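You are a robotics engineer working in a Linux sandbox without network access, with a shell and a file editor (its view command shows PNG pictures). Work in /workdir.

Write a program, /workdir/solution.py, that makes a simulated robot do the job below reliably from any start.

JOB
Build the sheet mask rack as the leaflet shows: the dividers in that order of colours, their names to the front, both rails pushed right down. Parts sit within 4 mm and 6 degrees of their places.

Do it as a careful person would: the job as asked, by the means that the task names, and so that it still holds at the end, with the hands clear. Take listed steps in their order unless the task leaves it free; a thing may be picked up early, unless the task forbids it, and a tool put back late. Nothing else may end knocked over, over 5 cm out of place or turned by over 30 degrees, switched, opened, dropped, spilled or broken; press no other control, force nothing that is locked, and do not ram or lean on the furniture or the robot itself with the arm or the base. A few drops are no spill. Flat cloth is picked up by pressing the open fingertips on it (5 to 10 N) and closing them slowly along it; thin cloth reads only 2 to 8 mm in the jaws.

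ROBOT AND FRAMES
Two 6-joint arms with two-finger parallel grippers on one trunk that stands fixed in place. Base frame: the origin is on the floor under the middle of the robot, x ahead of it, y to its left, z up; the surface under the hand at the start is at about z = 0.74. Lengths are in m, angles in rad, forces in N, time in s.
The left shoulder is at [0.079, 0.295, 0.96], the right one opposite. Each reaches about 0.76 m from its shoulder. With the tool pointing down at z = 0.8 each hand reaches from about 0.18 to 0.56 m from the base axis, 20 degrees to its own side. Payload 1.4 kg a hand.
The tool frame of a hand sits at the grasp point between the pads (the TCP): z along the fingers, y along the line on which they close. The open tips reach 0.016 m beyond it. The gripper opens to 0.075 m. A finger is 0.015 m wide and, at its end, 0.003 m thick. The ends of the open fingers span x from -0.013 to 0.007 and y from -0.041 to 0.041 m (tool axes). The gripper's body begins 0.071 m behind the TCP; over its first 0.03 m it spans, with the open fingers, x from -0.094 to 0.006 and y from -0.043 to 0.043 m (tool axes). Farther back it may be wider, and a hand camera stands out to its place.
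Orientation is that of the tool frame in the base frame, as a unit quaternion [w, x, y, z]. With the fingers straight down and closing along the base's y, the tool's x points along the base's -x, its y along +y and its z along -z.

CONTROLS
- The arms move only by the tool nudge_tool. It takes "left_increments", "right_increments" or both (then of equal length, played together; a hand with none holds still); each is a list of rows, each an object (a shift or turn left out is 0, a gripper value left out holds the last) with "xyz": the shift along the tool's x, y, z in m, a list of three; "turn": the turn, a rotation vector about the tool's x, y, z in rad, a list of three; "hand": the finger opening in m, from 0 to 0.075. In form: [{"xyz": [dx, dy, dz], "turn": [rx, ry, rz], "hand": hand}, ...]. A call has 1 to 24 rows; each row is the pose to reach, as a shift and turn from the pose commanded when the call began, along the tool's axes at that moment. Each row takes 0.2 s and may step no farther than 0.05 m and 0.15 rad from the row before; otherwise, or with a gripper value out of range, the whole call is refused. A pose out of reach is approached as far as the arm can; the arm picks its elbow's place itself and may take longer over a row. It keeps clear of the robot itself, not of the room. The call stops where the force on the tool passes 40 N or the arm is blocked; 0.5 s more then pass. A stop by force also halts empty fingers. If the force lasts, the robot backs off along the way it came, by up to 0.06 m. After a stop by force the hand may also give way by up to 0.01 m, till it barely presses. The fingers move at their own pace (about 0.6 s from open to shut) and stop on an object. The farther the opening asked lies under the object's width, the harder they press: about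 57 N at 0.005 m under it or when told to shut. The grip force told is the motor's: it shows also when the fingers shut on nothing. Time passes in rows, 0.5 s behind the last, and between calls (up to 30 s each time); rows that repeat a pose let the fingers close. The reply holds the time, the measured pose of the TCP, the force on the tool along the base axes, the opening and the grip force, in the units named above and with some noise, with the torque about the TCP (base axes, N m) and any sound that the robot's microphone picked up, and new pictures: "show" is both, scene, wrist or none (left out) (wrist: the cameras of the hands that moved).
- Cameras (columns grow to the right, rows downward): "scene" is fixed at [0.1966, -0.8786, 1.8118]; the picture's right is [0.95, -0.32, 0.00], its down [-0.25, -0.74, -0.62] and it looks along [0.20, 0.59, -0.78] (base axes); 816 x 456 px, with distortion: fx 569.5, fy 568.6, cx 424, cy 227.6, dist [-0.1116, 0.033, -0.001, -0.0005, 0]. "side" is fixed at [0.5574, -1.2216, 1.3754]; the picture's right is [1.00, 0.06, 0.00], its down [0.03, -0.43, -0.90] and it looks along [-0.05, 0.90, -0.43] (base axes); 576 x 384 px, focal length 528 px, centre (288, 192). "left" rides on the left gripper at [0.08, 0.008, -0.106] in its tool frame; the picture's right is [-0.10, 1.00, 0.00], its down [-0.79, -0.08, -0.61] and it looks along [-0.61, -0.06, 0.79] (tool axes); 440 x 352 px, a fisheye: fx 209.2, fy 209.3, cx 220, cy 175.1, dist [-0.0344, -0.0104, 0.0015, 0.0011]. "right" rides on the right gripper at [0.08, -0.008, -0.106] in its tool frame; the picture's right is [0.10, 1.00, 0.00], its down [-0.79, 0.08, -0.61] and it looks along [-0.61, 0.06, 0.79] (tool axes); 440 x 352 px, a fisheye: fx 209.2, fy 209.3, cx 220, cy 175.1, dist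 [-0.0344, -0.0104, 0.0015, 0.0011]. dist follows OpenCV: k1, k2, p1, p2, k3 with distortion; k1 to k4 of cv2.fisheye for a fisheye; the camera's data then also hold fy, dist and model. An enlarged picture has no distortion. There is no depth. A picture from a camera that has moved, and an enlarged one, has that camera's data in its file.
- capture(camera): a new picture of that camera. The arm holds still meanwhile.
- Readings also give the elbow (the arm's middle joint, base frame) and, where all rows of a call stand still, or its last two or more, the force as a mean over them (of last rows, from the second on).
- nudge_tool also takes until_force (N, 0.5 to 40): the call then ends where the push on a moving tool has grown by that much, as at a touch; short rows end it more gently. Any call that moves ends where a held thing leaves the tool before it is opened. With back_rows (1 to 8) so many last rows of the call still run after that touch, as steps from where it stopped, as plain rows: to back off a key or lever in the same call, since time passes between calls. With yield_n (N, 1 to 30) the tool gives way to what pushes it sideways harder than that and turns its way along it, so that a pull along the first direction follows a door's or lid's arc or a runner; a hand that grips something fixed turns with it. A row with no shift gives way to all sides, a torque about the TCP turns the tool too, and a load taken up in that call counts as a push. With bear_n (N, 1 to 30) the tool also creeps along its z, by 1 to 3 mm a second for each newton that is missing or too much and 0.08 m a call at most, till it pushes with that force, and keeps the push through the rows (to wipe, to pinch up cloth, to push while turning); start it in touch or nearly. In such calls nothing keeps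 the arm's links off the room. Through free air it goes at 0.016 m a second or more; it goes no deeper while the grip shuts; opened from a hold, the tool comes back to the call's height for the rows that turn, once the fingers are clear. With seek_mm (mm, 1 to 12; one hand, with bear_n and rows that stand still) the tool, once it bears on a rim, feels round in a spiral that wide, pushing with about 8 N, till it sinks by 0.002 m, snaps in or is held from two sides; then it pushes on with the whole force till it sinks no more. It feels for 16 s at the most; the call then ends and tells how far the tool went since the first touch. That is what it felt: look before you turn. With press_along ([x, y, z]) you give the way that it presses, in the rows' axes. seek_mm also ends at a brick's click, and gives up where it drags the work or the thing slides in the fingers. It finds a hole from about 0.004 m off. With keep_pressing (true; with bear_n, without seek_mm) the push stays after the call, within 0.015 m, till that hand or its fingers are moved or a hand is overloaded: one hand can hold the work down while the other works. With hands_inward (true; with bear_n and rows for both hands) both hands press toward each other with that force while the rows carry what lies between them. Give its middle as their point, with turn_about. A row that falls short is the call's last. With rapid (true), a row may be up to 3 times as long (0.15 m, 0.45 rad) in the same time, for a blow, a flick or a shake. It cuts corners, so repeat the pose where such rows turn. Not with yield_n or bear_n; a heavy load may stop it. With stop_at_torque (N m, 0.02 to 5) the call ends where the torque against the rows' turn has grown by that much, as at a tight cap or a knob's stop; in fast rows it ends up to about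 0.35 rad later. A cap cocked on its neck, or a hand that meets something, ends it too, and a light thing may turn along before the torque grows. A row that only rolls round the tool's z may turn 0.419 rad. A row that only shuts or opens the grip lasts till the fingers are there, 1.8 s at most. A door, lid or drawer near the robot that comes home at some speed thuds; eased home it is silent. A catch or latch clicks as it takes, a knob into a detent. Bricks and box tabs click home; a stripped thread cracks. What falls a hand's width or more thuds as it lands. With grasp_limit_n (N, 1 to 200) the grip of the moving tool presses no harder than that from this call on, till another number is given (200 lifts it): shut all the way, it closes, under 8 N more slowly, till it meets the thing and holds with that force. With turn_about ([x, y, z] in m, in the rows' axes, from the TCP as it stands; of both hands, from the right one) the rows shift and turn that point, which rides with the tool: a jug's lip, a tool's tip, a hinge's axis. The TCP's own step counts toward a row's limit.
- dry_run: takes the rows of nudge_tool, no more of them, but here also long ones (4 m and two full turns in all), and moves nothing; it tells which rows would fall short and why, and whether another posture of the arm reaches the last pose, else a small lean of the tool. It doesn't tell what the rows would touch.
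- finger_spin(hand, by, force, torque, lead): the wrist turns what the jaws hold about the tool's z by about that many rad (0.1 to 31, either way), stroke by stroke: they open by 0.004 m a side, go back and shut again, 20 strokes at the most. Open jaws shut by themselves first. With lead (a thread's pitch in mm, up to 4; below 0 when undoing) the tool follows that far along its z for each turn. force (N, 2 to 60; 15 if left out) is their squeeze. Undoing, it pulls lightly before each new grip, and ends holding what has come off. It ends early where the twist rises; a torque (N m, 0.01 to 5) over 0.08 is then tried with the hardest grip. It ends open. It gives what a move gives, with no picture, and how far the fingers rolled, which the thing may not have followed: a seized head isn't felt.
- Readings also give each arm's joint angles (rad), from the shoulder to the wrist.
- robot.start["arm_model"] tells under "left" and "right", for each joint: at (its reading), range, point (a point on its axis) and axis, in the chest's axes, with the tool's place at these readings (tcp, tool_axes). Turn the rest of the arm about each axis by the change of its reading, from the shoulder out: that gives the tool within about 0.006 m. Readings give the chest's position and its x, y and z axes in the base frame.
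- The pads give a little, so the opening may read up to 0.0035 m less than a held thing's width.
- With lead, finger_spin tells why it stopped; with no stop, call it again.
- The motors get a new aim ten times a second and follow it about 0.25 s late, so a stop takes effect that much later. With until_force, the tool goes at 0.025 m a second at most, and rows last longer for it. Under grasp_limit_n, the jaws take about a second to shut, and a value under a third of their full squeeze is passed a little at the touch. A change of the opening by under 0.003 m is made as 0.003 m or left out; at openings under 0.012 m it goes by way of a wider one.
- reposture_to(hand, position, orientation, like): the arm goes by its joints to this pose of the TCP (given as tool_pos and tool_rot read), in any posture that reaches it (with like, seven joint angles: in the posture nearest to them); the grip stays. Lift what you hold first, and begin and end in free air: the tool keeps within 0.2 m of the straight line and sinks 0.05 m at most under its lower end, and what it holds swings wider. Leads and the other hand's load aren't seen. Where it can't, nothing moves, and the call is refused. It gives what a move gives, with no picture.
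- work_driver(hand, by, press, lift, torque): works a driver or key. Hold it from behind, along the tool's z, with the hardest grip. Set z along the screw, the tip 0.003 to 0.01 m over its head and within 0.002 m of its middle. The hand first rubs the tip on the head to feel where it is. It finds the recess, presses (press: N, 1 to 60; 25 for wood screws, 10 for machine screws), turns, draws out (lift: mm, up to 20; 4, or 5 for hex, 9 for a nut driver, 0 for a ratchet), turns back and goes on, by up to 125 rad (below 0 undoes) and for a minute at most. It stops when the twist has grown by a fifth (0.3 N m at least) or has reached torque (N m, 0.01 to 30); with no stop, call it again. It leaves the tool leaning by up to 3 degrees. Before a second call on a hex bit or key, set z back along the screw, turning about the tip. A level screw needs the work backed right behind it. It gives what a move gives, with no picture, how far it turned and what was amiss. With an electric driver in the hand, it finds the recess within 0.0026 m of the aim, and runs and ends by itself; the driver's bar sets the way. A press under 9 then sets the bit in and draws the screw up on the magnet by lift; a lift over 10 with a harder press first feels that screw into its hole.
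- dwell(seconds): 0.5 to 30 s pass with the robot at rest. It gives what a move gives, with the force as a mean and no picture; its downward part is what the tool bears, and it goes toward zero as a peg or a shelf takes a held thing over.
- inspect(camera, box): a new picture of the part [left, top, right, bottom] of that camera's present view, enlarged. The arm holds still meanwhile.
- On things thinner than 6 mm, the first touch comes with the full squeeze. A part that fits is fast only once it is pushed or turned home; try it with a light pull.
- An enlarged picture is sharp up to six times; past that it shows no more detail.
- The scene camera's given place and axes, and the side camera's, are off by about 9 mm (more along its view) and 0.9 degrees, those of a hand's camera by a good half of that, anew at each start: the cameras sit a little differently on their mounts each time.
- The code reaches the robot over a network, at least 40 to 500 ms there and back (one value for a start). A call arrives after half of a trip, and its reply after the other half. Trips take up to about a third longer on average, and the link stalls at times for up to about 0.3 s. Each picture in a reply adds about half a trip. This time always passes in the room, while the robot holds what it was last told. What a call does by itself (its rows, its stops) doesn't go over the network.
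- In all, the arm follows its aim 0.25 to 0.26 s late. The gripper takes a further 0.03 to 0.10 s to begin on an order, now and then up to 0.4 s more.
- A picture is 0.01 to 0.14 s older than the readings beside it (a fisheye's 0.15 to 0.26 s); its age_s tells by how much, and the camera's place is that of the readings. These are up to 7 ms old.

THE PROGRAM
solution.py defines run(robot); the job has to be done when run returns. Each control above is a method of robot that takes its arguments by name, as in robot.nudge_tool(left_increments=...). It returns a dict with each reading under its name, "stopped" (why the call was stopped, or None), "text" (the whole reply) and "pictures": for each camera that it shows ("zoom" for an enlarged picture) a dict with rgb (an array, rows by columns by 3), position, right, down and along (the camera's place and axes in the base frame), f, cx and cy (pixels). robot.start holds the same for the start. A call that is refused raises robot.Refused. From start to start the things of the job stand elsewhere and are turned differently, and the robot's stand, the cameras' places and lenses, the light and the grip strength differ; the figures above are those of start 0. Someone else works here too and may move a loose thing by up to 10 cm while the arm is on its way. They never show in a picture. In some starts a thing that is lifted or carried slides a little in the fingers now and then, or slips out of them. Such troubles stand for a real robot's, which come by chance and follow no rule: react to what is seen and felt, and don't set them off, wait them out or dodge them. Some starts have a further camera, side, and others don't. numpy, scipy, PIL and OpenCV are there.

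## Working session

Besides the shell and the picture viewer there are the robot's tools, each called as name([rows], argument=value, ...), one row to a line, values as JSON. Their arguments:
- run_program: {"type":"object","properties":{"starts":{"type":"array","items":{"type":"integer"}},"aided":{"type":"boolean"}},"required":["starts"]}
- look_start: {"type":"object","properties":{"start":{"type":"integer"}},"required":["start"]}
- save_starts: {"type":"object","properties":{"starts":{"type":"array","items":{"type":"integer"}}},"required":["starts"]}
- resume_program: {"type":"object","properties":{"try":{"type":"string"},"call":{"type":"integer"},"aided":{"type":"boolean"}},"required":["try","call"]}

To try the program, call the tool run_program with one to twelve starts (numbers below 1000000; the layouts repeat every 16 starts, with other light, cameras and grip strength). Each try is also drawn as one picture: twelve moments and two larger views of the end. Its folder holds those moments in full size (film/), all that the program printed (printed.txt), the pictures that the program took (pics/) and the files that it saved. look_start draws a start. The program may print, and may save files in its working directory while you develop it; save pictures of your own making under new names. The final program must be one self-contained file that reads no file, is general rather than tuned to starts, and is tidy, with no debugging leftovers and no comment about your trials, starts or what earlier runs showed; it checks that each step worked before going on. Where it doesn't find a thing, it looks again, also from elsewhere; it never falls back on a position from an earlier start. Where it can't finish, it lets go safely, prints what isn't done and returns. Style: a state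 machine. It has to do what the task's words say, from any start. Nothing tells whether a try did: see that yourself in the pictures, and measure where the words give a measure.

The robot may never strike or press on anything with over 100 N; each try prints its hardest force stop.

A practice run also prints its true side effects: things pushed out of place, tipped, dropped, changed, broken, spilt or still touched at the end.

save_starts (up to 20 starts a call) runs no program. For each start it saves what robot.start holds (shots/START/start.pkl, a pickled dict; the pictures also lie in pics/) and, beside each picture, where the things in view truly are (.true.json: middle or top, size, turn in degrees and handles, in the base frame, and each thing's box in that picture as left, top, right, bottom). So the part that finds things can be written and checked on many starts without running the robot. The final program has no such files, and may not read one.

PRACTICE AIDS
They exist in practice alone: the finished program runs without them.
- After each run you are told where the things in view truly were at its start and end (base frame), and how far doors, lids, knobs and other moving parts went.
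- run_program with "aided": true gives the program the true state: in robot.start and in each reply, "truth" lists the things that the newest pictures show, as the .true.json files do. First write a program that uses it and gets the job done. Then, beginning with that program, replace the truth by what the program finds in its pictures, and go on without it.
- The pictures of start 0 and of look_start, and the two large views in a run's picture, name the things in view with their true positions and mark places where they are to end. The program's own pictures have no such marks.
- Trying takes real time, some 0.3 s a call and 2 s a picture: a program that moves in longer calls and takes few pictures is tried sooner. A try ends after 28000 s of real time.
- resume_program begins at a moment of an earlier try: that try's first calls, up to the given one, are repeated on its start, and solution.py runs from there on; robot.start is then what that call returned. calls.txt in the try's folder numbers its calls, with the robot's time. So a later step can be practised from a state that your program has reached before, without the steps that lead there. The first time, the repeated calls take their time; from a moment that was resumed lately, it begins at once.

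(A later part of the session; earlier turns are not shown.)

```bash
cd /workdir && cat src/e_cell.py
```

```text
# ---------------------------------------------------------------------------- the table's model

# The leaflet's plates from the back to the front: colour, shoulder height and place of the tab.
PLATES = (("white", 135, None), ("olive", 97, -34.5), ("cucumber", 97, 0), ("blueberry", 97, 34.5),
          ("pomegranate", 85, -34.5), ("honey", 85, 0), ("aloe", 85, 34.5))
NOTCH_FLOOR, EAR_TOP = 62 * MM, 70 * MM
RAIL_TEETH = 11 * MM
MOST_SWAY = 3.6 * DEG
RAIL_IN_TRAY = frame([-92 * MM, 0, TrayShape.FLOOR])


class Stand(Body):
    """The base or a tray; drawn is how far the robot has pulled it towards itself."""

    def __init__(self, name, shape, colour, first_look):
        super().__init__(name, shape, colour, local=frame([0.42, first_look, TABLE]))
        self.drawn = 0.0


class Part(Body):
    """A plate or a rail, with its seat on the base."""

    def __init__(self, name, shape, colour, seat):
        super().__init__(name, shape, colour)
        self.seat = seat
        self.is_rail = colour == "wood"
        self.known = self.placed = False
        # Finger openings to come at it and to leave it, how high it may seem to stand when it is home,
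        # and where it waits above its seat.
        self.wide, self.narrow = 2 * shape.high[0] + np.array([22, 3 if self.is_rail else 5]) * MM
        self.play = (2.5 if self.is_rail else 5) * MM
        self.waiting = np.array([0, np.sign(seat[1, 3]) * 25, 45] if self.is_rail else [-25, 0, 50]) * MM

    @property
    def rest_pose(self):
        """Plates sway freely in their slots, so they count as upright."""
        return upright(self.pose) if isinstance(self.parent, Stand) else self.pose

    def height_above(self, pose):
        """How far its higher end stands above where it would be in that pose."""
        ends = lattice([0], [self.shape.low[1], self.shape.high[1]], [0])
        return transform(self.pose, ends)[:, 2].max() - pose[2, 3]

    def lowered(self, shift, tilt, turn=0.0):
        """A rail's pose on the base: shifted to the back, outward and up, its top tilted outward."""
        outward = np.sign(self.seat[1, 3])
        pivot = frame(self.seat[:3, 3] + EZ * RAIL_TEETH)
        step = frame(np.multiply(shift, [MM, outward * MM, MM]), -EX * outward * tilt * DEG)
        return pivot @ step @ invert(pivot) @ self.seat @ frame(turn=EZ * turn)

    def reseat(self, lean=None):
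        """Keeps a part within the play of its seat or slot; given a lean, as the rack would stand then."""
        if self.is_rail:
            home, play = self.seat, spread([1, 4, 0], 0) if self.placed else np.inf
        else:
            slots = self.parent.shape.SLOTS
            home = frame([slots[np.abs(slots - self.local[0, 3]).argmin()], 0, self.parent.shape.FLOOR])
            play = spread([0, 1 if self.placed else 15, 0], EY * MOST_SWAY / DEG)
        step = np.clip(difference(home, self.local), -play, play)
        if lean is not None and self.placed:
            step[1 if self.is_rail else 4] = -lean * NOTCH_FLOOR if self.is_rail else lean
        self.local = moved(home, step)

    def slack(self):
        """How freely it may lie where it is."""
        if not isinstance(self.parent, Stand):
            return spread([0.7, 2, 2], [1.5, 0.6, 0.6])
        if self.placed:
            return spread([0.5, 1, 0], [0, 1, 0]) if self.is_rail else spread([0.3, 1, 0.3], [0.3, 1.5, 0.3])
        return spread([2, 2, 0], [0, 0, 1]) if self.is_rail else spread([0.4, 1.5, 0], [0, 2, 0.4])


class Cell:
    """What is where, and the looking that keeps it so."""

    def __init__(self, robot):
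        self.robot = robot
        self.arms = {side: Arm(robot, side) for side in ("right", "left")}
        self.base = Stand("base", BaseShape(), "wood", -0.13)
        self.trays = {side: Stand(side + " tray", TrayShape(), "grey", y) for side, y in (("right", -0.40), ("left", 0.16))}
        self.stands = []
        self.plates = [Part("back plate" if tab is None else colour + " divider", plate_shape(shoulder, tab), colour,
                            frame([x, 0, BaseShape.FLOOR])) for x, (colour, shoulder, tab) in zip(BaseShape.SLOTS, PLATES)]
        self.rails = {side: Part(side + " rail", rail_shape(), "wood",
                                 frame([0, y * MM, BaseShape.FLOOR + NOTCH_FLOOR - RAIL_TEETH], EZ * np.pi / 2))
                      for side, y in (("left", 66.5), ("right", -66.5))}
        self.parts = self.plates + list(self.rails.values())
        self.setbacks, self.random = 0, np.random.default_rng(0)

    def whims(self, count):
        """Noise for the planner's merits, so that after a setback it chooses differently."""
        return self.random.normal(0, 0.1 * min(self.setbacks, 4), count)

    def other(self, arm):
        return self.arms["left" if arm.side == "right" else "right"]

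    def bodies(self):
        hands = [body for arm in self.arms.values() for body in (arm.hand, *arm.fingers)]
        return hands + self.stands + [part for part in self.parts if part.known]

    def riders(self, stand):
        return [part for part in self.parts if part.known and part.parent is stand]

    def fixtures(self, stand):
        """The stand and those of its parts that cannot be shifted on it."""
        return [stand] + [part for part in self.riders(stand) if part.placed or not part.is_rail]

    def free_slots(self, stand, among):
        return [frame([x, 0, stand.shape.FLOOR]) for x in sorted(among)
                if all(part.is_rail or abs(part.local[0, 3] - x) > 14 * MM for part in self.riders(stand))]

    def sways(self):
        """How far each plate on the base leans to the back at the height of the rails."""
        return np.array([transform(plate.local, EZ * EAR_TOP)[0] - plate.seat[0, 3] for plate in self.plates])

    def view(self, arm, points=None):
        """A new picture from the arm's camera, enlarged round the points if there are any."""
        if points is None:
            return View(self.robot.capture(camera=arm.side)["pictures"][arm.side], arm.camera)
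        pixels = np.clip(View(arm.lens, arm.camera).project(points), [85, 35], [355, 270])
        half = np.clip(np.ptp(pixels, axis=0).max() / 2 + 9, 36, 120)
        middle = np.clip((pixels.min(0) + pixels.max(0)) / 2, [80 + half, 30 + half], [360 - half, 300 - half])
        box = np.r_[middle - half, middle + half].round().astype(int).tolist()
        return View(self.robot.inspect(camera=arm.side, box=box)["pictures"]["zoom"], arm.camera)

    def share(self, views, targets):
        return support(views, self.bodies(), targets)[1]

    def calibrate(self, arm):
        """Finds the camera's true place on the hand from the open fingers in its picture."""
        mount = arm.camera.local
        view = self.view(arm, transform(arm.pose, lattice([7], [-55, 55], [-30, 22]) * MM))
        trials = [(0.7, places_of(arm.camera))]
        for depth in (-5 * MM, 0, 5 * MM):
            arm.camera.local = mount @ frame(EZ * depth)
            for size in (4, 2):
                fit([view], [], arm.fingers, {arm.camera: spread(size, 0)})
            trials.append((support([view], [], arm.fingers)[1], places_of(arm.camera)))
        arm.calibrated = keep_best(trials) > 0.7
        return arm.calibrated

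    def best_of(self, stand, poses, arm, view):
        """Fits the stand from each of the poses and keeps the best. Returns that fit's support."""
        hand, trials, targets = arm.pose, [], self.fixtures(stand)
        for pose in poses:
            arm.hand.local, stand.local = hand, pose
            fit([view], self.bodies(), targets, {arm.hand: arm.doubt(), stand: spread([6, 6, 0], [0, 0, 2])})
            seen, share = support([view], self.bodies(), targets)
            trials.append((share * min(seen / 40, 1), places_of(stand, arm.hand)))
        return keep_best(trials)

    def locate(self, arm, stand, least, pinned):
        """Searches the table round the stand's last place for it. Pinned, it places the hand instead.

        A find counts only if nearly all of the stand is in the picture; less is kept as a hint.
        """
        before, hand, shape = stand.local, arm.pose, stand.shape
        stand.local = frame(before[:3, 3])
        turns = np.arange(-45, 46, 3) * DEG
        view = self.view(arm)
        poses = sweep(view, stand, self.bodies(), shifted(stand.local, EZ * shape.TOP), (0.18, 0.16), turns)
        slots = np.array([frame(EX * k * (shape.SLOTS[0] - shape.SLOTS[1])) for k in (0, -1, 1, 2, 3)])
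        self.best_of(stand, [*(poses[0] @ slots), *poses[1:], before], arm, view)
        view = self.view(arm, transform(stand.pose, shape.surface * [1.4, 1.15, 1]))
        self.best_of(stand, stand.local @ slots[:3], arm, view)
        share = self.best_of(stand, [stand.local], arm, view)
        in_view = view.contains(view.project(transform(stand.pose, shape.surface))).mean()
        if pinned:
            drift = stand.local @ invert(before)
        else:
            turn = Rotation.from_matrix(arm.pose[:3, :3] @ hand[:3, :3].T).as_rotvec()
            drift = frame(arm.pose[:3, 3] * [1, 1, 0], turn * EZ) @ frame(-hand[:3, 3] * [1, 1, 0])
        arm.hand.local, stand.local = invert(drift) @ arm.pose, invert(drift) @ stand.local
        if share * np.sqrt(in_view) < least:
            arm.hand.local = hand
            if share < 0.6:
                stand.local = before
            return False
        if stand not in self.stands:
            self.stands.append(stand)
        if stand is not self.base:
            self.balance(view, stand)
        arm.learn()
        return True

    def forget(self, stand):
        """Drops what is known of a tray's plates, so that they cannot keep up a wrong fit."""
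        if stand is not self.base and len(self.fixtures(stand)) > 1:
            for part in self.riders(stand):
                part.known = False
            stand.shape = TrayShape()

    def balance(self, view, tray):
        """Sets the camera's gains so that the tray's floor has its usual tint."""
        colours = view.colours(tray, tray.shape.face, self.bodies())
        floor = np.median(colours[colours.mean(1) >= np.median(colours.mean(1))], axis=0)
        view.camera.gains = view.camera.gains * (TRAY_TINT * floor.mean() / floor).astype(np.float32)

    def take_stock(self, arm, stand):
        """Finds out which of the missing plates stand in which of the stand's free slots."""
        view = self.view(arm, transform(stand.pose, lattice([-110, 115], [-100, 100], [0, 110]) * MM))
        plates, slots = [plate for plate in self.plates if not plate.known], self.free_slots(stand, stand.shape.SLOTS)
        scores, places = np.zeros((len(plates), len(slots))), {}
        for (i, plate), (j, slot) in itertools.product(enumerate(plates), enumerate(slots)):
            plate.parent, plate.local = stand, slot
            if self.colour_share(view, plate) > 0.25:
                fit([view], self.bodies(), [plate], {plate: spread([1, 3, 1], [0, 2, 0.5])})
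                scores[i, j] = self.colour_share(view, plate) * self.share([view], [plate])
                places[i, j] = shifted(slot, EY * plate.local[1, 3])
        found = [(i, j) for i, j in zip(*linear_sum_assignment(scores, maximize=True)) if scores[i, j] > 0.25]
        for i, j in found:
            plates[i].local, plates[i].known = places[i, j], True
        fit([view], self.bodies(), self.fixtures(stand),
            {part: part.slack() for part in self.fixtures(stand)[1:]} | {arm.hand: spread(1, 0.3)})
        self.settle([arm], [view], stand)
        for i, j in found:
            plates[i].known = self.share([view], [plates[i]]) > 0.55
            if plates[i].known and stand is not self.base:
                stand.shape = TrayShape(stand.shape.used | {slots[j][0, 3]})

    def find_rail(self, arm, rail, tray):
        """Searches a tray and the table round it for a rail."""
        rail.known = False
        rail.parent, rail.local, others = tray, RAIL_IN_TRAY, self.bodies()
        top = shifted(rail.pose, EZ * rail.shape.high[2])
        for pose in sweep(self.view(arm), rail, others, top, (0.13, 0.13), np.arange(-90, 90, 3) * DEG, 5):
            in_tray = any(other.shape.distance(transform(invert(other.pose), pose[:3, 3])) < 2 * MM for other in self.trays.values())
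            rail.local = invert(tray.pose) @ shifted(pose, -EZ * tray.shape.FLOOR * (not in_tray))
            points = transform(rail.pose, rail.shape.face)
            if all(other.shape.distance(transform(invert(other.pose), points)).min() > 0 for other in others):
                view = self.view(arm, transform(rail.pose, rail.shape.surface * 1.3))
                fit([view], others, [rail], {rail: spread([3, 3, 0], [0, 0, 2])})
                rail.known = support([view], others, [rail])[1] > 0.7
                if rail.known:
                    return

    def colour_share(self, view, plate):
        """How much of a plate's upper front, where it is in sight, has its colour."""
        face = plate.shape.face
        colours = view.colours(plate, face[face[:, 2] > EAR_TOP - 2 * MM] + EX * plate.shape.low[0], self.bodies())
        return likeness(colours, plate.colour).sum() / (len(colours) + 1)

    def settle(self, arms, views, stand):
        """The fine fit of hands, stand, its parts and what the hands hold, all at once."""
        parts = self.riders(stand) + [arm.load for arm in arms if arm.load]
        free = {arm.hand: spread(2, 0.5) for arm in arms}
        free.update({part: part.slack() for part in parts})
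        fit(views, self.bodies(), [stand] + parts, free, rough=False)

    def place_hands(self, views, stand, unrest, by_load):
        """Fits each hand against the stand; if much stays unmatched, once more with a wider search.

        A hand that holds something goes first, so that its load can be a landmark for the other.
        """
        targets = self.fixtures(stand)
        for count, arm in enumerate(sorted(views, key=lambda arm: arm.load is None)):
            doubt = np.hypot(arm.doubt(), count * unrest / 2)
            start, trials = places_of(arm.hand, stand), []
            for freedom, handicap in ((doubt, 0), (np.hypot(doubt, spread(6, 1)), 0.04)):
                restore(start)
                fit([views[arm]], self.bodies(), targets, {arm.hand: freedom, stand: unrest * (count == 0)})
                trials.append((self.share([views[arm]], targets) - handicap, places_of(arm.hand, stand)))
                if keep_best(trials) > 0.86:
                    break
            if by_load and arm.load:
                targets.append(arm.load)

    def look(self, arms, stand, shown=(), unrest=1.0, least=0.65):
        """Brings the hands and the stand up to date. Returns the views, or None if they don't fit."""
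        focus = np.vstack([transform(body.pose, body.shape.surface) for body in (stand, *shown)])
        views = [self.view(arm, focus) for arm in arms]
        riders, holders = self.riders(stand), [arm for arm in arms if arm.load]
        loads, trials = [arm.load for arm in holders], []
        before = places_of(stand, *riders, *loads, *(arm.hand for arm in arms))
        guesses = [(lean, False) for lean in self.likely_leans(stand)]
        if len(views) > 1 and any(not load.is_rail for load in loads):
            guesses.append((None, True))
        for lean, by_load in guesses:
            restore(before)
            for part in riders:
                part.reseat(lean)
            self.place_hands(dict(zip(arms, views)), stand, unrest * spread([3, 3, 0], [0, 0, 1]), by_load)
            for load in loads:
                fit(views, self.bodies(), [load], {load: load.slack() * [1, 3, 3, 2, 1, 1]})
            trials.append((self.share(views, self.fixtures(stand) + loads), places_of(*before)))
        keep_best(trials)
        for part in riders:
            fit(views, self.bodies(), [part], {part: part.slack() if part.is_rail else spread(0, [0, 2.5, 0])})
        self.settle(arms, views, stand)
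        if len(views) > 1 and any(self.follow_slide(arm, views, spread(0, 0)) for arm in holders):
            self.settle(arms, views, stand)
        if not all(self.borne_out(view, stand, least) for view in views):
            restore(before)
            return None
        for rail in self.rails.values():
            if rail in riders and stand is not self.base:
                seen, share = support(views, self.bodies(), [rail])
                rail.known = seen < 20 or share > 0.55
        for arm in arms:
            arm.learn()
        return views

    def likely_leans(self, stand):
        """None for the plates as they were; a full rack may also have swayed as a whole."""
        if stand is not self.base or not all(plate.placed for plate in self.plates):
            return [None]
        was = np.median(self.sways()) / EAR_TOP
        return [None] + [lean for lean in (-MOST_SWAY, 0, MOST_SWAY) if abs(lean - was) > MOST_SWAY / 3]

    def follow_slide(self, holder, views, doubt):
        """Searches the plane of the pads for a held part that is not seen in its place.

        Only a plainly better match between the pads counts. Returns whether there was one.
        """
        part, hand = holder.load, holder.pose
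        share = self.share(views, [part])
        if share > 0.72:
            return False
        trials = [(max(share + 0.12, 0.75), places_of(holder.hand, part))]
        side = next(view for view in views if view.camera is not holder.camera)
        facing = np.sign(transform(invert(hand), side.camera.pose[:3, 3])[1])
        face = hand @ frame(EY * facing * part.shape.high[0], EX * np.pi / 2)
        for pose in sweep(side, part, self.bodies(), face, (0.04, 0.04), np.arange(-60, 61, 3) * DEG):
            holder.hand.local, part.local = hand, invert(hand) @ pose
            fit(views, self.bodies(), [part], {holder.hand: doubt, part: part.slack()})
            if part.shape.face_distance(transform(invert(part.local), EZ * 8 * MM)) < 6 * MM:
                trials.append((self.share(views, [part]), places_of(holder.hand, part)))
        return keep_best(trials) > trials[0][0]

    def look_at_load(self, holder):
        """Finds what one hand holds with the other hand's camera."""
        part, watcher = holder.load, self.other(holder)
        view = self.view(watcher, transform(part.pose, part.shape.surface * 1.3))
        before, doubt = places_of(holder.hand, part), np.hypot(holder.doubt(), watcher.doubt())
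        fit([view], self.bodies(), [part], {holder.hand: doubt, part: part.slack()})
        share, fitted = self.share([view], [part]), places_of(*before)
        restore(before)
        if share < 0.72 and self.follow_slide(holder, [view], doubt):
            return True
        return keep_best([(0.6, before), (share, fitted)]) > 0.6

    def borne_out(self, view, stand, least):
        """Whether the picture shows the stand where the model has it, and not a groove's step away."""
        targets = self.fixtures(stand)
        seen, share = support([view], self.bodies(), targets)
        for x in (-28, 28) if stand is self.base else ():
            with stand.imagined_at(stand.local @ frame(EX * x * MM)):
                share *= self.share([view], targets) < share + 0.03
        return seen > 25 and share > least

    def gap_under(self, views, part, berth):
        """How far a part stands above a berth at its higher end; infinite if it is not seen there."""
        part.parent, part.local = self.base, berth
        if part.is_rail:
            part.local = shifted(berth, EX * np.median(self.sways()))
        fit(views, self.bodies(), [part], {part: spread([0.4, 0.6, 4], [2, 3, 0.3])})
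        part.known = self.share(views, [part]) > 0.6
        return part.height_above(self.base.pose @ berth) if part.known else np.inf
```

```bash
cd /workdir && cat src/f_planner.py
```

```text
# ---------------------------------------------------------------------------------- planning

PLATFORM, TRUNK = ([-300, -600, 0], [150, 600, 925]), ([-300, -120, 0], [-10, 120, 1600])
FAR = 50 * MM
HAND_CORNERS = np.array([(0, 0, 50), (100, 0, -120), (-96, 0, -64)]) * MM


def clearance(cell, arm, poses, opening=None, loaded=True, ignore=(), table=True):
    """For each pose of the hand, the gap between the arm with its load and all else, up to FAR."""
    poses, gaps = np.array(poses), []
    width = arm.width if opening is None else opening
    movers = [(arm.hand.shape, np.eye(4))] + [(f.shape, frame(EY * f.shape.side * width / 2)) for f in arm.fingers]
    if arm.load and loaded:
        movers.append((arm.load.shape, arm.load.local))
    others = [body for body in cell.bodies() if not body.rides_on(arm.hand) and body not in ignore]
    cloud = np.vstack([transform(body.rest_pose, body.shape.surface) for body in others])
    solids = [body for body in others if not isinstance(body.shape, Board)]
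    other = cell.other(arm)
    rods = [] if other.hand in ignore else [(a[0], b[0], radius) for a, b, radius in other.rods(other.pose[None])]

    def room(points):
        """The distance from points to the table, the robot's body and the other arm."""
        fixed = [points[..., 2] - TABLE, box_distance(points, *PLATFORM), box_distance(points, *TRUNK)] if table else []
        return np.minimum.reduce(fixed + [rod_distance(points, *rod) for rod in rods])

    for shape, local in movers:
        placed = poses @ local
        inner = transform(invert(placed), cloud)
        near = ((inner > shape.low - FAR) & (inner < shape.high + FAR)).all(-1)
        distances = np.full(near.shape, FAR)
        distances[near] = shape.distance(inner[near])
        points = transform(placed, shape.surface[::3] if isinstance(shape, Board) else shape.surface)
        gaps += [distances.min(1), room(points).min(1)]
        for body in solids:
            inner = transform(invert(body.pose), points)
            near = ((inner > body.shape.low - FAR) & (inner < body.shape.high + FAR)).all(-1)
            distances = np.full(near.shape, FAR)
            distances[near] = body.shape.distance(inner[near])
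            gaps.append(distances.min(1))
    for a, b, radius in arm.rods(poses):
        gaps.append(rod_distance(cloud[::2], a[:, None], b[:, None], radius).min(1))
        gaps.append(room(np.linspace(a, b, 4)).min(0) - radius)
    return np.minimum.reduce(gaps)


def swing(arm, a, b, spacing=18 * MM):
    """The poses from a to b when all joints turn evenly."""
    (start, end), _ = arm.solve([a, b])
    probe = transform(arm.kinematics.forward(np.linspace(start, end, 9))[0], HAND_CORNERS)
    length = np.linalg.norm(np.diff(probe, axis=0), axis=2).max(1).sum()
    return np.concatenate([arm.poses_at(np.linspace(start, end, int(length / spacing) + 2))[1:-1], [b]])


def detours(cell, arm, pose, count):
    """A few free poses round about this one, well spread."""
    inward = unit(np.r_[arm.kinematics.column - pose[:2, 3], 0])
    ways = [EZ, inward, unit(np.cross(pose[:3, 1], EZ))]
    shifts = lattice([0, 0.04, 0.08, 0.13, 0.19], [0, 0.05, 0.11], [-0.17, -0.08, 0, 0.08, 0.17]) @ ways
    shifts = np.vstack([shifts[1:], -0.05 * pose[:3, 2], -0.1 * pose[:3, 2]])
    poses = np.array([shifted(pose, shift) for shift in shifts])
    poses = poses[arm.solve(poses)[1] > 8 * MM]
    if not len(poses):
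        return []
    places = poses[:, :3, 3] - pose[:3, 3]
    merits = clearance(cell, arm, poses) - 0.15 * np.linalg.norm(places * [1, 1, 0.4], axis=1)
    chosen = []
    for _ in range(min(count, len(poses))):
        chosen.append(merits.argmax())
        merits -= 0.06 * np.exp(-(np.linalg.norm(places - places[chosen[-1]], axis=1) / 0.06) ** 2)
    return list(poses[chosen])


def stand_off(cell, arm, pose):
    """A pose near this one that is safe even before the hand has had a look."""
    poses = [pose @ frame(EZ * -back * MM) for back in (15, 35, 55)] + detours(cell, arm, pose, 3)
    gaps, reach = clearance(cell, arm, poses), arm.solve(poses)[1]
    return poses[np.argmax(np.minimum(gaps, 12 * MM + 4 * arm.doubt_at(pose)[0]) - (reach < 8 * MM))]


def route(cell, arm, goal):
    """A way to the goal that keeps well clear of everything, by a lazy search over detours."""
    least_gap = min(2 * MM, clearance(cell, arm, [arm.pose, goal]).min() - 0.5 * MM)
    least_reach = min(2 * MM, arm.solve([arm.pose])[1][0] - 1 * MM)

    def price(poses):
        gaps = clearance(cell, arm, poses)
        if (gaps < least_gap).any() or (arm.solve(poses)[1] < least_reach).any():
            return np.inf
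        return len(poses) + 3 + (30 * (1 - gaps / FAR) ** 3 + 150 * (1 - gaps / FAR) ** 12).sum()

    direct = swing(arm, arm.pose, goal)
    if price(direct) < 2 * len(direct) + 3:
        return direct
    nodes = [arm.pose, goal]
    for pose, count in ((arm.pose, 6), (goal, 6), (direct[len(direct) // 2], 4)):
        nodes += detours(cell, arm, pose, count)
    corners = transform(np.array(nodes), HAND_CORNERS)
    steps = np.linalg.norm(corners[:, None] - corners, axis=3).max(2) / (18 * MM) + 3
    costs, ways = steps * (1 - np.eye(len(nodes))), {}
    while True:
        total, before = dijkstra(costs, indices=0, return_predecessors=True)
        if total[1] == np.inf:
            return None
        legs = [(before[1], 1)]
        while legs[0][0]:
            legs.insert(0, (before[legs[0][0]], legs[0][0]))
        if all(leg in ways for leg in legs):
            return np.concatenate([ways[leg] for leg in legs])
        for a, b in legs:
            if (a, b) not in ways:
                ways[a, b] = swing(arm, nodes[a], nodes[b])
                costs[a, b] = price(ways[a, b])


def overview(arm, place):
    """The pose within reach from which the camera best looks down on this place of the table."""
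    trials = lattice(range(-160, 81, 20), range(-120, 121, 30), range(-30, 31, 10), (0, -10, -20))
    poses = np.array([frame([*place, TABLE] + np.array([x, y, 0]) * MM, np.array([roll, pitch, 0]) * DEG)
                      @ tool_pose([-0.025, 0, 0.24], np.pi, 0) for x, y, roll, pitch in trials])
    poses[:, 2, 3] = np.maximum(poses[:, 2, 3], 0.965)
    able = (arm.solve(poses)[1] > 10 * MM) & (poses[:, 0, 3] > 0.26)
    return poses[np.argmin(np.linalg.norm(trials * [1, 1, 1.5, 2], axis=1) + 1000 * ~able)]


def vantage(cell, arm, points, normal, visits=()):
    """Poses from which the arm's camera sees the points on a face at a slant, the best first.

    They keep clear of the other hand, also at the poses that it is to visit.
    """
    middle, mount, other = points.mean(0), invert(arm.camera.local), cell.other(arm)
    bearing = np.arctan2(normal[1], normal[0])
    poses, merits = [], []
    for turn, rise, distance, roll in lattice(range(-75, 76, 15), (28, 40, 52, 64), (0.25, 0.3, 0.36, 0.45), range(0, 360, 30)):
        eye = frame(middle, EZ * (bearing + turn * DEG)) @ frame(turn=-EY * rise * DEG) @ frame(EX * distance)
        poses.append(eye @ from_axes([0, 0, 0], EY, -EZ, -EX) @ frame(turn=EZ * roll * DEG) @ frame(turn=-EX * 22 * DEG) @ mount)
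        merits.append(-((abs(turn) - 20) / 45) ** 2 - ((rise - 36) / 25) ** 2 - 4 * distance)
    poses, merits = np.array(poses), np.array(merits)
    joints, reach = arm.solve(poses)
    merits += cell.whims(len(poses)) - 0.15 * np.abs(joints - arm.solve([arm.pose])[0]).max(1)
    order = best_few(np.where(reach > 20 * MM, merits, -np.inf), 400)
    if not len(order):
        return []
    gaps = np.full(len(order), FAR)
    for visit in (other.pose, *visits):
        with other.hand.imagined_at(visit):
            gaps = np.minimum(gaps, clearance(cell, arm, poses[order]))
    merits[order] -= np.where(gaps > 20 * MM, 7 * (1 - gaps / FAR), np.inf)
    order = order[best_few(merits[order], 30)]
    others = [body for body in cell.bodies() if not body.rides_on(arm.hand)]
    for i in order:
        eye = (poses[i] @ arm.camera.local)[:3, 3]
        merits[i] -= 4 * np.mean(np.any([body.blocks(eye, points, 0.0) for body in others], axis=0))
    return list(poses[order[np.argsort(-merits[order])]])


def fingertip_poses(places):
    """Poses of the hand with its tips at each (x, y, z), for a heading and a lean in degrees."""
    return np.array([tool_pose(place[:3] * MM, *place[3:] * DEG) @ frame([-1 * MM, 0, -16 * MM]) for place in places])


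@cache
def grips_for(part):
    """Places of the hand in the part's frame, and how good a hold each gives."""
    if part.is_rail:
        places = lattice([0], GROOVES[1:] + 14, [14.5], [-90, 90], [-40, -20, 0, 20])
        return fingertip_poses(places), -0.5 * (places[:, 1] / 70) ** 2 - 0.3 * ((places[:, 4] - 20) / 40) ** 2
    places = lattice(range(-45, 46, 15), np.arange(46, 125, 10), range(-75, 31, 15), [-90, 90])
    poses = np.array([tool_pose([0, y * MM, z * MM], heading * DEG, lean * DEG) for y, z, lean, heading in places])
    slide = np.arange(0, 60) * MM
    pad = transform(poses, [0, 0, 8 * MM])[:, None]
    hold = np.minimum(*((part.shape.face_distance(pad + slide[:, None] * way) < -3 * MM).cumprod(1).sum(1)
                        for way in (EZ, -poses[:, None, :3, 2])))
    palm = transform(invert(poses), part.shape.surface)
    free = PalmShape().distance(palm).min(1) > 10 * MM
    merits = np.minimum(hold, 42) / 25 - (places[:, 0] / 70) ** 2 - 0.5 * ((places[:, 2] + 25) / 50) ** 2
    keep = free & (hold >= 18)
    return poses[keep], merits[keep]


ENOUGH_REACH = 12 * MM
HANDS_APART = 25 * MM
HANDOVER_COST, REGRIP_COST = 2, 5


def reach_at(arm, poses, backs):
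    """The reach that is left at each grasp, just above it, and backed off from it."""
    return np.minimum.reduce([arm.solve(p)[1] for p in (poses, shifted(poses, EZ * 30 * MM), backs)])


def rate(cell, arm, body, place, grips, opening, leeway=0.0):
    """How well the hand can take or leave a body at a place by each grip; minus infinity where it can't."""
    poses, backs = place @ grips, place @ body.shape.backed_off(grips)
    reach = reach_at(arm, poses, backs)
    merits = np.full(len(poses), -np.inf)
    able = reach > ENOUGH_REACH - 2.5 * leeway
    if able.any():
        other = cell.other(arm)
        ignore = [body, other.hand, *other.fingers]
        gap = np.minimum(*(clearance(cell, arm, stage[able], opening, False, ignore) for stage in (poses, backs)))
        merits[able] = np.where(gap > 1 * MM - leeway, 0, -np.inf) - 1.5 * (1 - np.minimum(gap / (9 * MM), 1)) ** 2 \
            - 1.5 * (1 - np.minimum(reach[able] / (50 * MM), 1)) ** 2
    return merits + cell.whims(len(poses))


def best_few(merits, count):
    order = np.argsort(-merits)[:count]
    return order[merits[order] > -np.inf]


def hand_gaps(grips, others):
    """The gap between two hands on one part, for each pair of their grips."""
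    shapes = [(PalmShape(), np.eye(4))] + [(FingerShape(s), frame(EY * s * 8 * MM)) for s in (-1, 1)]
    cloud = np.vstack([transform(local, shape.surface) for shape, local in shapes])

    def one_way(a, b):
        points = transform(invert(a)[:, None] @ b[None], cloud)
        return np.minimum.reduce([shape.distance(points - local[:3, 3]).min(-1) for shape, local in shapes[:2]])

    return np.minimum(one_way(grips, others), one_way(others, grips).T)


MEETING_PLACES = lattice([0.33, 0.40, 0.47], [-0.08, 0, 0.08], [0.93, 0.99], [-20, 0, 20], [-40, -20, 0], range(-45, 46, 15))
MEETING_POSES = np.array([frame(place[:3], EZ * place[3] * DEG) @ frame(turn=EY * place[4] * DEG)
                          @ frame(turn=EX * place[5] * DEG) for place in MEETING_PLACES])


def meeting(cell, part, giver, grip, take):
    """A pose of the part in which both hands can hold it with these grips, if there is one."""
    taker = cell.other(giver)
    grip_back, take_back = part.shape.backed_off(np.array([grip, take]))
    reach = np.minimum(reach_at(giver, MEETING_POSES @ grip, MEETING_POSES @ grip_back),
                       reach_at(taker, MEETING_POSES @ take, MEETING_POSES @ take_back))
    merits = np.minimum(reach, 60 * MM) / (15 * MM) - np.abs(MEETING_PLACES[:, 3:]).sum(1) / 60
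    for pose in MEETING_POSES[best_few(np.where(reach > 18 * MM, merits, -np.inf), 12)]:
        gaps = []
        for arm, own, other in ((taker, [take, take_back], grip), (giver, [grip, grip_back], take)):
            with cell.other(arm).hand.imagined_at(pose @ other):
                gaps.append(clearance(cell, arm, pose @ own, part.wide, False, [part]))
        if np.min(gaps) > HANDS_APART:
            return pose
    return None


def choose_handover(cell, part, giver, grip, taking):
    """The other hand's grip and the part's pose for a handover, given that hand's merits for its grips."""
    takes = grips_for(part)[0][best_few(taking, 150)]
    for take in takes[hand_gaps(grip[None], takes)[0] > HANDS_APART][:25] if len(takes) else ():
        place = meeting(cell, part, giver, grip, take)
        if place is not None:
            return take, place
    return None


def choose_grasp(cell, part, picking, setting, staging):
    """The best hand and grip for a pick, given how each hand rates each grip for each step.

    The same hand sets the part, or hands it over, or stands it in the front groove to grip it anew.
    """
    grips, options = grips_for(part)[0], []
    regrip = max(merits.max() for merits in setting.values()) - REGRIP_COST
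    for arm in picking:
        direct, taking = picking[arm] + setting[arm], setting[cell.other(arm)]
        for merits in (direct, picking[arm] + staging[arm] + regrip):
            options += [(merits[i], arm, i, False) for i in best_few(merits, 1)]
        if picking[arm].max() + taking.max() - HANDOVER_COST > direct.max():
            picks, takes = best_few(picking[arm], 120), best_few(taking, 100)
            after = np.where(hand_gaps(grips[picks], grips[takes]) > HANDS_APART + 10 * MM, taking[takes], -np.inf).max(1)
            options += [(picking[arm][i] + merit - HANDOVER_COST, arm, i, True) for i, merit in zip(picks, after)]
    for i in best_few(np.array([option[0] for option in options]), 150):
        _, arm, pick, handed_over = options[i]
        if not handed_over or choose_handover(cell, part, arm, grips[pick], setting[cell.other(arm)]):
            return arm, grips[pick]
    return None
```

```bash
cd /workdir && sed -n 1,300p src/g_job.py
```

```text
# ----------------------------------------------------------------------------------- the job

WIDE_OPEN = 75 * MM
LEEWAY = 3 * MM
RAIL_TILT, RAIL_CAUGHT = 14, 13 * MM
LEANING, NEARLY_UPRIGHT = 2 * MM, 1.5 * MM
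PULLS = np.array([0, 12, 24, 35, 55, 75, 100]) * MM
MOST_OUT_OF_PLACE = 43 * MM
MOST_STEPS, MOST_NUDGES = 90, 5
ROUND_ABOUT = (0, 0), (-0.09, 0), (-0.03, 0.12), (-0.03, -0.12), (0.08, 0)


class Job:
    """The state machine: each state is a method that returns the next state."""

    def __init__(self, robot):
        self.cell, self.failures = Cell(robot), (Setback, robot.Refused, ValueError)
        self.part = self.arm = self.watcher = self.grasp = self.handover = self.berth = self.way = None
        self.pulls, self.tries, self.nudges, self.steps = {}, 0, 0, Counter()

    def run(self):
        state = self.survey
        while state:
            self.steps[self.part] += 1
            if self.steps[self.part] > MOST_STEPS:
                state = self.finish
            try:
                state = state()
            except self.failures as setback:
                print(f"{state.__name__}: {setback}")
                self.steps[self.part] += 5
                self.cell.setbacks += 1
                state = self.recover

    # Moves and looks that several states share.

    @property
    def touch(self):
        """The force that counts as a touch; it grows with each setback, lest it is only friction."""
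        return 10 + 3 * min(self.cell.setbacks + self.tries, 6)

    @property
    def for_good(self):
        """Whether the part at hand is bound for its own seat."""
        return np.allclose(self.berth, self.part.seat)

    @staticmethod
    def check(arm, stopped=None):
        if arm.load and not arm.feels(arm.load):
            raise Setback(f"the {arm.load.name} has slipped out")
        if stopped:
            raise Setback(f"the {arm.side} arm was stopped: {stopped}")

    def move(self, arm, *poses, **options):
        self.check(arm, arm.move(*poses, **options))

    def travel(self, arm, *goals):
        """Goes to the first of the goals to which there is a free way."""
        other = self.cell.other(arm)
        for attempt, goal in enumerate(goals[:3] * 2):
            if attempt == len(goals[:3]) and not other.load:
                self.park(other)
            poses = route(self.cell, arm, goal)
            if poses is not None:
                return self.move(arm, *poses)
        raise Setback(f"the {arm.side} arm has no free way")

    def park(self, arm):
        goal = tool_pose([0.31, arm.sign * 0.36, 0.98], np.pi, 0)
        poses = route(self.cell, arm, goal) if np.abs(goal - arm.pose).max() > 0.03 else None
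        if poses is not None:
            self.move(arm, *poses)
        if arm is self.watcher:
            self.watcher = None

    def make_room(self, arm, poses):
        """Sends the other arm away if it stands near these poses."""
        other = self.cell.other(arm)
        ignore = [body for body in self.cell.bodies() if not body.rides_on(other.hand)]
        if clearance(self.cell, arm, poses, ignore=ignore, table=False).min() < 0.8 * FAR:
            self.park(other)

    def find(self, arm, stand, pinned=False):
        """Looks down on a stand from one place after another, asking a little less of the fit each time."""
        cell = self.cell
        for attempt, shift in enumerate(ROUND_ABOUT[:1] * 2 + ROUND_ABOUT[1:] + ROUND_ABOUT[:1]):
            goal, least = overview(arm, stand.pose[:2, 3] + shift), 0.92 - 0.025 * attempt
            self.make_room(arm, [goal])
            self.travel(arm, goal)
            if not arm.calibrated:
                cell.calibrate(arm)
            if arm.lessons and stand in cell.stands and cell.look([arm], stand, least=least - 0.05):
                return
            if cell.locate(arm, stand, least, pinned):
                return
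        cell.forget(stand)
        raise Setback(f"the {stand.name} is not to be seen")

    def look(self, arms, stand, unrest=1.0):
        shown = [self.part] if self.part and self.part.known and self.part.parent in (stand, *(arm.hand for arm in arms)) else []
        views = self.cell.look(arms, stand, shown, unrest) or self.cell.look(arms, stand, shown, 3 * unrest)
        if views is None:
            raise Setback(f"the {stand.name} is not where it was")
        if shown and not self.part.known:
            raise Setback(f"the {self.part.name} is not where it was")
        return views

    def look_at_rack(self):
        return self.look([arm for arm in (self.watcher, self.arm) if arm], self.cell.base)

    def sees_part(self, views):
        return self.cell.share(views, [self.part]) > 0.72

    def look_from(self, arm, stand, points, side, rank=0):
        """Takes the camera to where it sees the points from that side of the stand, and looks."""
        self.park(self.cell.other(arm))
        poses = vantage(self.cell, arm, transform(stand.pose, points), stand.pose[:3, :3] @ side)
        self.travel(arm, *(poses[rank:] or poses))
        return self.look([arm], stand)

    def sight_load(self, holder):
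        if not self.cell.look_at_load(holder):
            raise Setback(f"the {self.part.name} is not seen in the hand")

    def reach_for(self, arm, body, grip, opening):
        """Takes the fingers to a grip on a stand or on a part in it, with looks on the way."""
        stand, back = body.parent or body, body.shape.backed_off(grip[None])[0]
        near = shifted(grip, unit(back[:3, 3] - grip[:3, 3]) * 12 * MM)

        def entry():
            """Clear of the body and, as far as the arm reaches, over its top even if it leans."""
            pose = body.rest_pose @ back
            poses = [shifted(pose, share * (transform(body.pose, back[:3, 3]) - pose[:3, 3])) for share in (1, 0.5, 0)]
            return poses[np.argmax(np.minimum(arm.solve(poses)[1], 4 * MM))]

        self.make_room(arm, [body.rest_pose @ grip, entry()])
        arm.grip(opening)
        self.travel(arm, stand_off(self.cell, arm, entry()))
        self.look([arm], stand)
        self.travel(arm, entry())
        self.look([arm], stand)
        self.move(arm, entry(), body.rest_pose @ near, pace=10 * MM, rest=3, until_force=self.touch + 2)
        self.look([arm], stand)
        self.check(arm, arm.home_in(body.rest_pose @ near, spread(0.8, 0.8)))
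        self.move(arm, body.rest_pose @ grip, pace=5 * MM, rest=3, until_force=self.touch + 2)

    def let_go(self, arm, part):
        """Opens the fingers as far as there is room, and draws them off the part."""
        arm.load = None
        roomy = [opening for opening in part.narrow + np.array([4, 8]) * MM
                 if clearance(self.cell, arm, [arm.pose], opening, ignore=[part])[0] > 3 * MM]
        arm.grip(max(roomy, default=part.narrow))
        self.move(arm, part.pose @ part.shape.backed_off(invert(part.pose) @ arm.pose[None])[0], pace=10 * MM)

    def best_grip(self, body, grips, merits, opening, leeway=0.0):
        """The hand and the grip that suit a body best where it is."""
        rated = {arm: merits(arm) + rate(self.cell, arm, body, body.rest_pose, grips, opening, leeway)
                 for arm in self.cell.arms.values()}
        arm = max(rated, key=lambda arm: rated[arm].max())
        if rated[arm].max() == -np.inf:
            raise Setback(f"neither hand can get at the {body.name}")
        return arm, grips[rated[arm].argmax()]

    def slide(self, stand, distance):
        """Hooks a finger into a stand's front and slides it that far to the back (or to the front)."""
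        cell = self.cell
        opening, tilt = (0, 25 * DEG) if distance > 0 else (26 * MM, 0)
        tip = frame(stand.shape.HOOKS[int(distance > 0)], -EY * tilt) @ frame(-EX * (opening / 2 + 1.7 * MM))
        hooks = tip @ fingertip_poses(lattice([0], [0], [0], [-90, 90], [-30, -15, 0, 15, 30]))
        end = stand.pose @ frame(EX * (distance + np.sign(distance) * 20 * MM))
        arm, hook = self.best_grip(stand, hooks, lambda arm: rate(cell, arm, stand, end, hooks, opening, 30 * MM)
                                   - np.abs(hooks[:, 1, 2]), opening)
        self.reach_for(arm, stand, hook, opening)
        start, play, lag = stand.pose, np.sign(distance) * (2 if stand is cell.base else 5) * MM, 0.0
        goal = start @ frame(EX * (distance + play)) @ hook
        for _ in range(3):
            self.move(arm, goal, pace=4 * MM)
            behind = start[:3, 0] @ (goal[:3, 3] - arm.pose[:3, 3])
            lag += behind
            if abs(behind) < 3 * MM:
                break
        stand.local = start @ frame(EX * (distance - behind))
        self.move(arm, shifted(arm.pose, -lag * start[:3, 0]), pace=8 * MM)
        self.move(arm, stand.pose @ hook @ BACK_OFF, pace=10 * MM)
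        try:
            self.look([arm], stand, unrest=2)
        finally:
            stand.drawn += transform(invert(stand.pose), start[:3, 3])[0]

    def berths(self):
        """Where on the base the part at hand may go: its seat, and for a plate the free front groove."""
        front = self.cell.plates[-1].seat
        return [self.part.seat] + [front] * (not self.part.is_rail and self.part.parent is not self.cell.base)

    def releases(self, berth):
        """The poses in which the part at hand can be let go there."""
        base, part = self.cell.base.pose, self.part
        if part.is_rail:
            return [base @ part.lowered([0, 0, 5], RAIL_TILT, turn) for turn in (0, np.pi)]
        return [base @ berth]

    def rate_setting(self, arm, grips, berth, leeway=0.0):
        return np.array([rate(self.cell, arm, self.part, pose, grips, self.part.narrow, leeway)
                         for pose in self.releases(berth)])

    def way_in(self):
        """The poses of the part from just above its seat to home, and the point that leads.

        A plate dips one corner into the groove, slides it to the groove's end and then levels out.
        A rail, tilted to keep the fingers off the plates, combs their ears into line, moves in against
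        their shoulders and slides down these into the notches.
        """
        base, part = self.cell.base.pose, self.part
        if part.is_rail:
            sways = self.cell.sways() / MM
            aim = (sways.min() + sways.max()) / 2 + (0, 1.2, -1.2, 0)[self.tries]
            shifts = (aim, 6, 25), (aim, 6, 17), (aim / 2, 6, 13.5), (0, -4.5, 11.5), (0, -4, 6), (0, -1, 1)
            return [base @ part.lowered(shift, RAIL_TILT, self.way * np.pi) for shift in shifts], np.eye(4)
        corner = frame(EY * self.way * part.shape.high[1])
        return [base @ self.berth @ corner @ frame([0, self.way * y * MM, z * MM], -EX * self.way * tilt * DEG) @ invert(corner)
                for y, z, tilt in ((-2.5, 19, 3), (-2.5, 9.5, 3), (2, 9, 3), (1, 6, 0.5), (0, -4, 0))], corner

    def stray_plate(self):
        """The plate to stand upright next, if the rack leans or its plates lean both ways."""
        cell, sways = self.cell, self.cell.sways()
        fewest = min(np.flatnonzero(sways > LEANING), np.flatnonzero(sways < -LEANING), key=len)
        if self.nudges >= MOST_NUDGES:
            return None
        if self.part is None:
            return cell.plates[-1] if abs(np.median(sways)) > NEARLY_UPRIGHT else None
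        return cell.plates[fewest[-1]] if len(fewest) and not any(rail.placed for rail in cell.rails.values()) else None

    # The states.

    def survey(self):
        """Each free hand finds the base and its own tray, and what is in them."""
        cell = self.cell
        for count, arm in enumerate(arm for arm in cell.arms.values() if not arm.load):
            tray, rail = cell.trays[arm.side], cell.rails[arm.side]
            arm.grip(WIDE_OPEN)
            self.find(arm, cell.base, pinned=count > 0)
            self.find(arm, tray)
            cell.take_stock(arm, tray)
            if not rail.known:
                cell.find_rail(arm, rail, tray)
            self.park(arm)
        return self.carry if self.arm and self.arm.load else self.next_part

    def next_part(self):
        cell = self.cell
        part = next((part for part in cell.parts if not part.placed), None)
        if part is not self.part:
            cell.setbacks = self.nudges = 0
        self.part, self.watcher, self.tries = part, None, 0
        if part is None:
            return self.tidy_up
        if not part.known:
            return self.search
        if part.is_rail and part.parent is cell.base:
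            return self.press
        return self.straighten if part.is_rail and self.stray_plate() else self.plan

    def search(self):
        """Looks for a missing part in and round the trays and on the base, from several places."""
        cell, part = self.cell, self.part
        places = [(arm, cell.trays[arm.side]) for arm in cell.arms.values()] + [(cell.arms["right"], cell.base)]
        for (rank, shift), (arm, stand) in itertools.product(enumerate(ROUND_ABOUT), places):
            if part.is_rail and stand is not cell.base:
                self.park(cell.other(arm))
                self.travel(arm, overview(arm, stand.pose[:2, 3] + shift))
                if cell.look([arm], stand):
                    cell.find_rail(arm, part, stand)
            else:
                tops = lattice(stand.shape.SLOTS, [-60 * MM, 60 * MM], [90 * MM])
                views = self.look_from(arm, stand, tops, -EX, 6 * rank)
                if part.is_rail:
                    cell.gap_under(views, part, part.seat)
                else:
                    cell.take_stock(arm, stand)
            if part.known:
                return self.next_part
        for tray in cell.trays.values():
            cell.forget(tray)
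        raise Setback(f"the {part.name} is not to be seen")

    def plan(self):
        """Chooses the hand and the grip for the pick, and what has to be drawn nearer first."""
        cell, part = self.cell, self.part
        stands, (grips, holds) = (part.parent, cell.base), grips_for(part)

        def nearer(stand, pull):
            return stand.imagined_at(stand.local @ frame(-EX * pull))

        @cache
        def picking(arm, pull):
            with nearer(part.parent, pull):
                return holds + rate(cell, arm, part, part.rest_pose, grips, part.wide)
```

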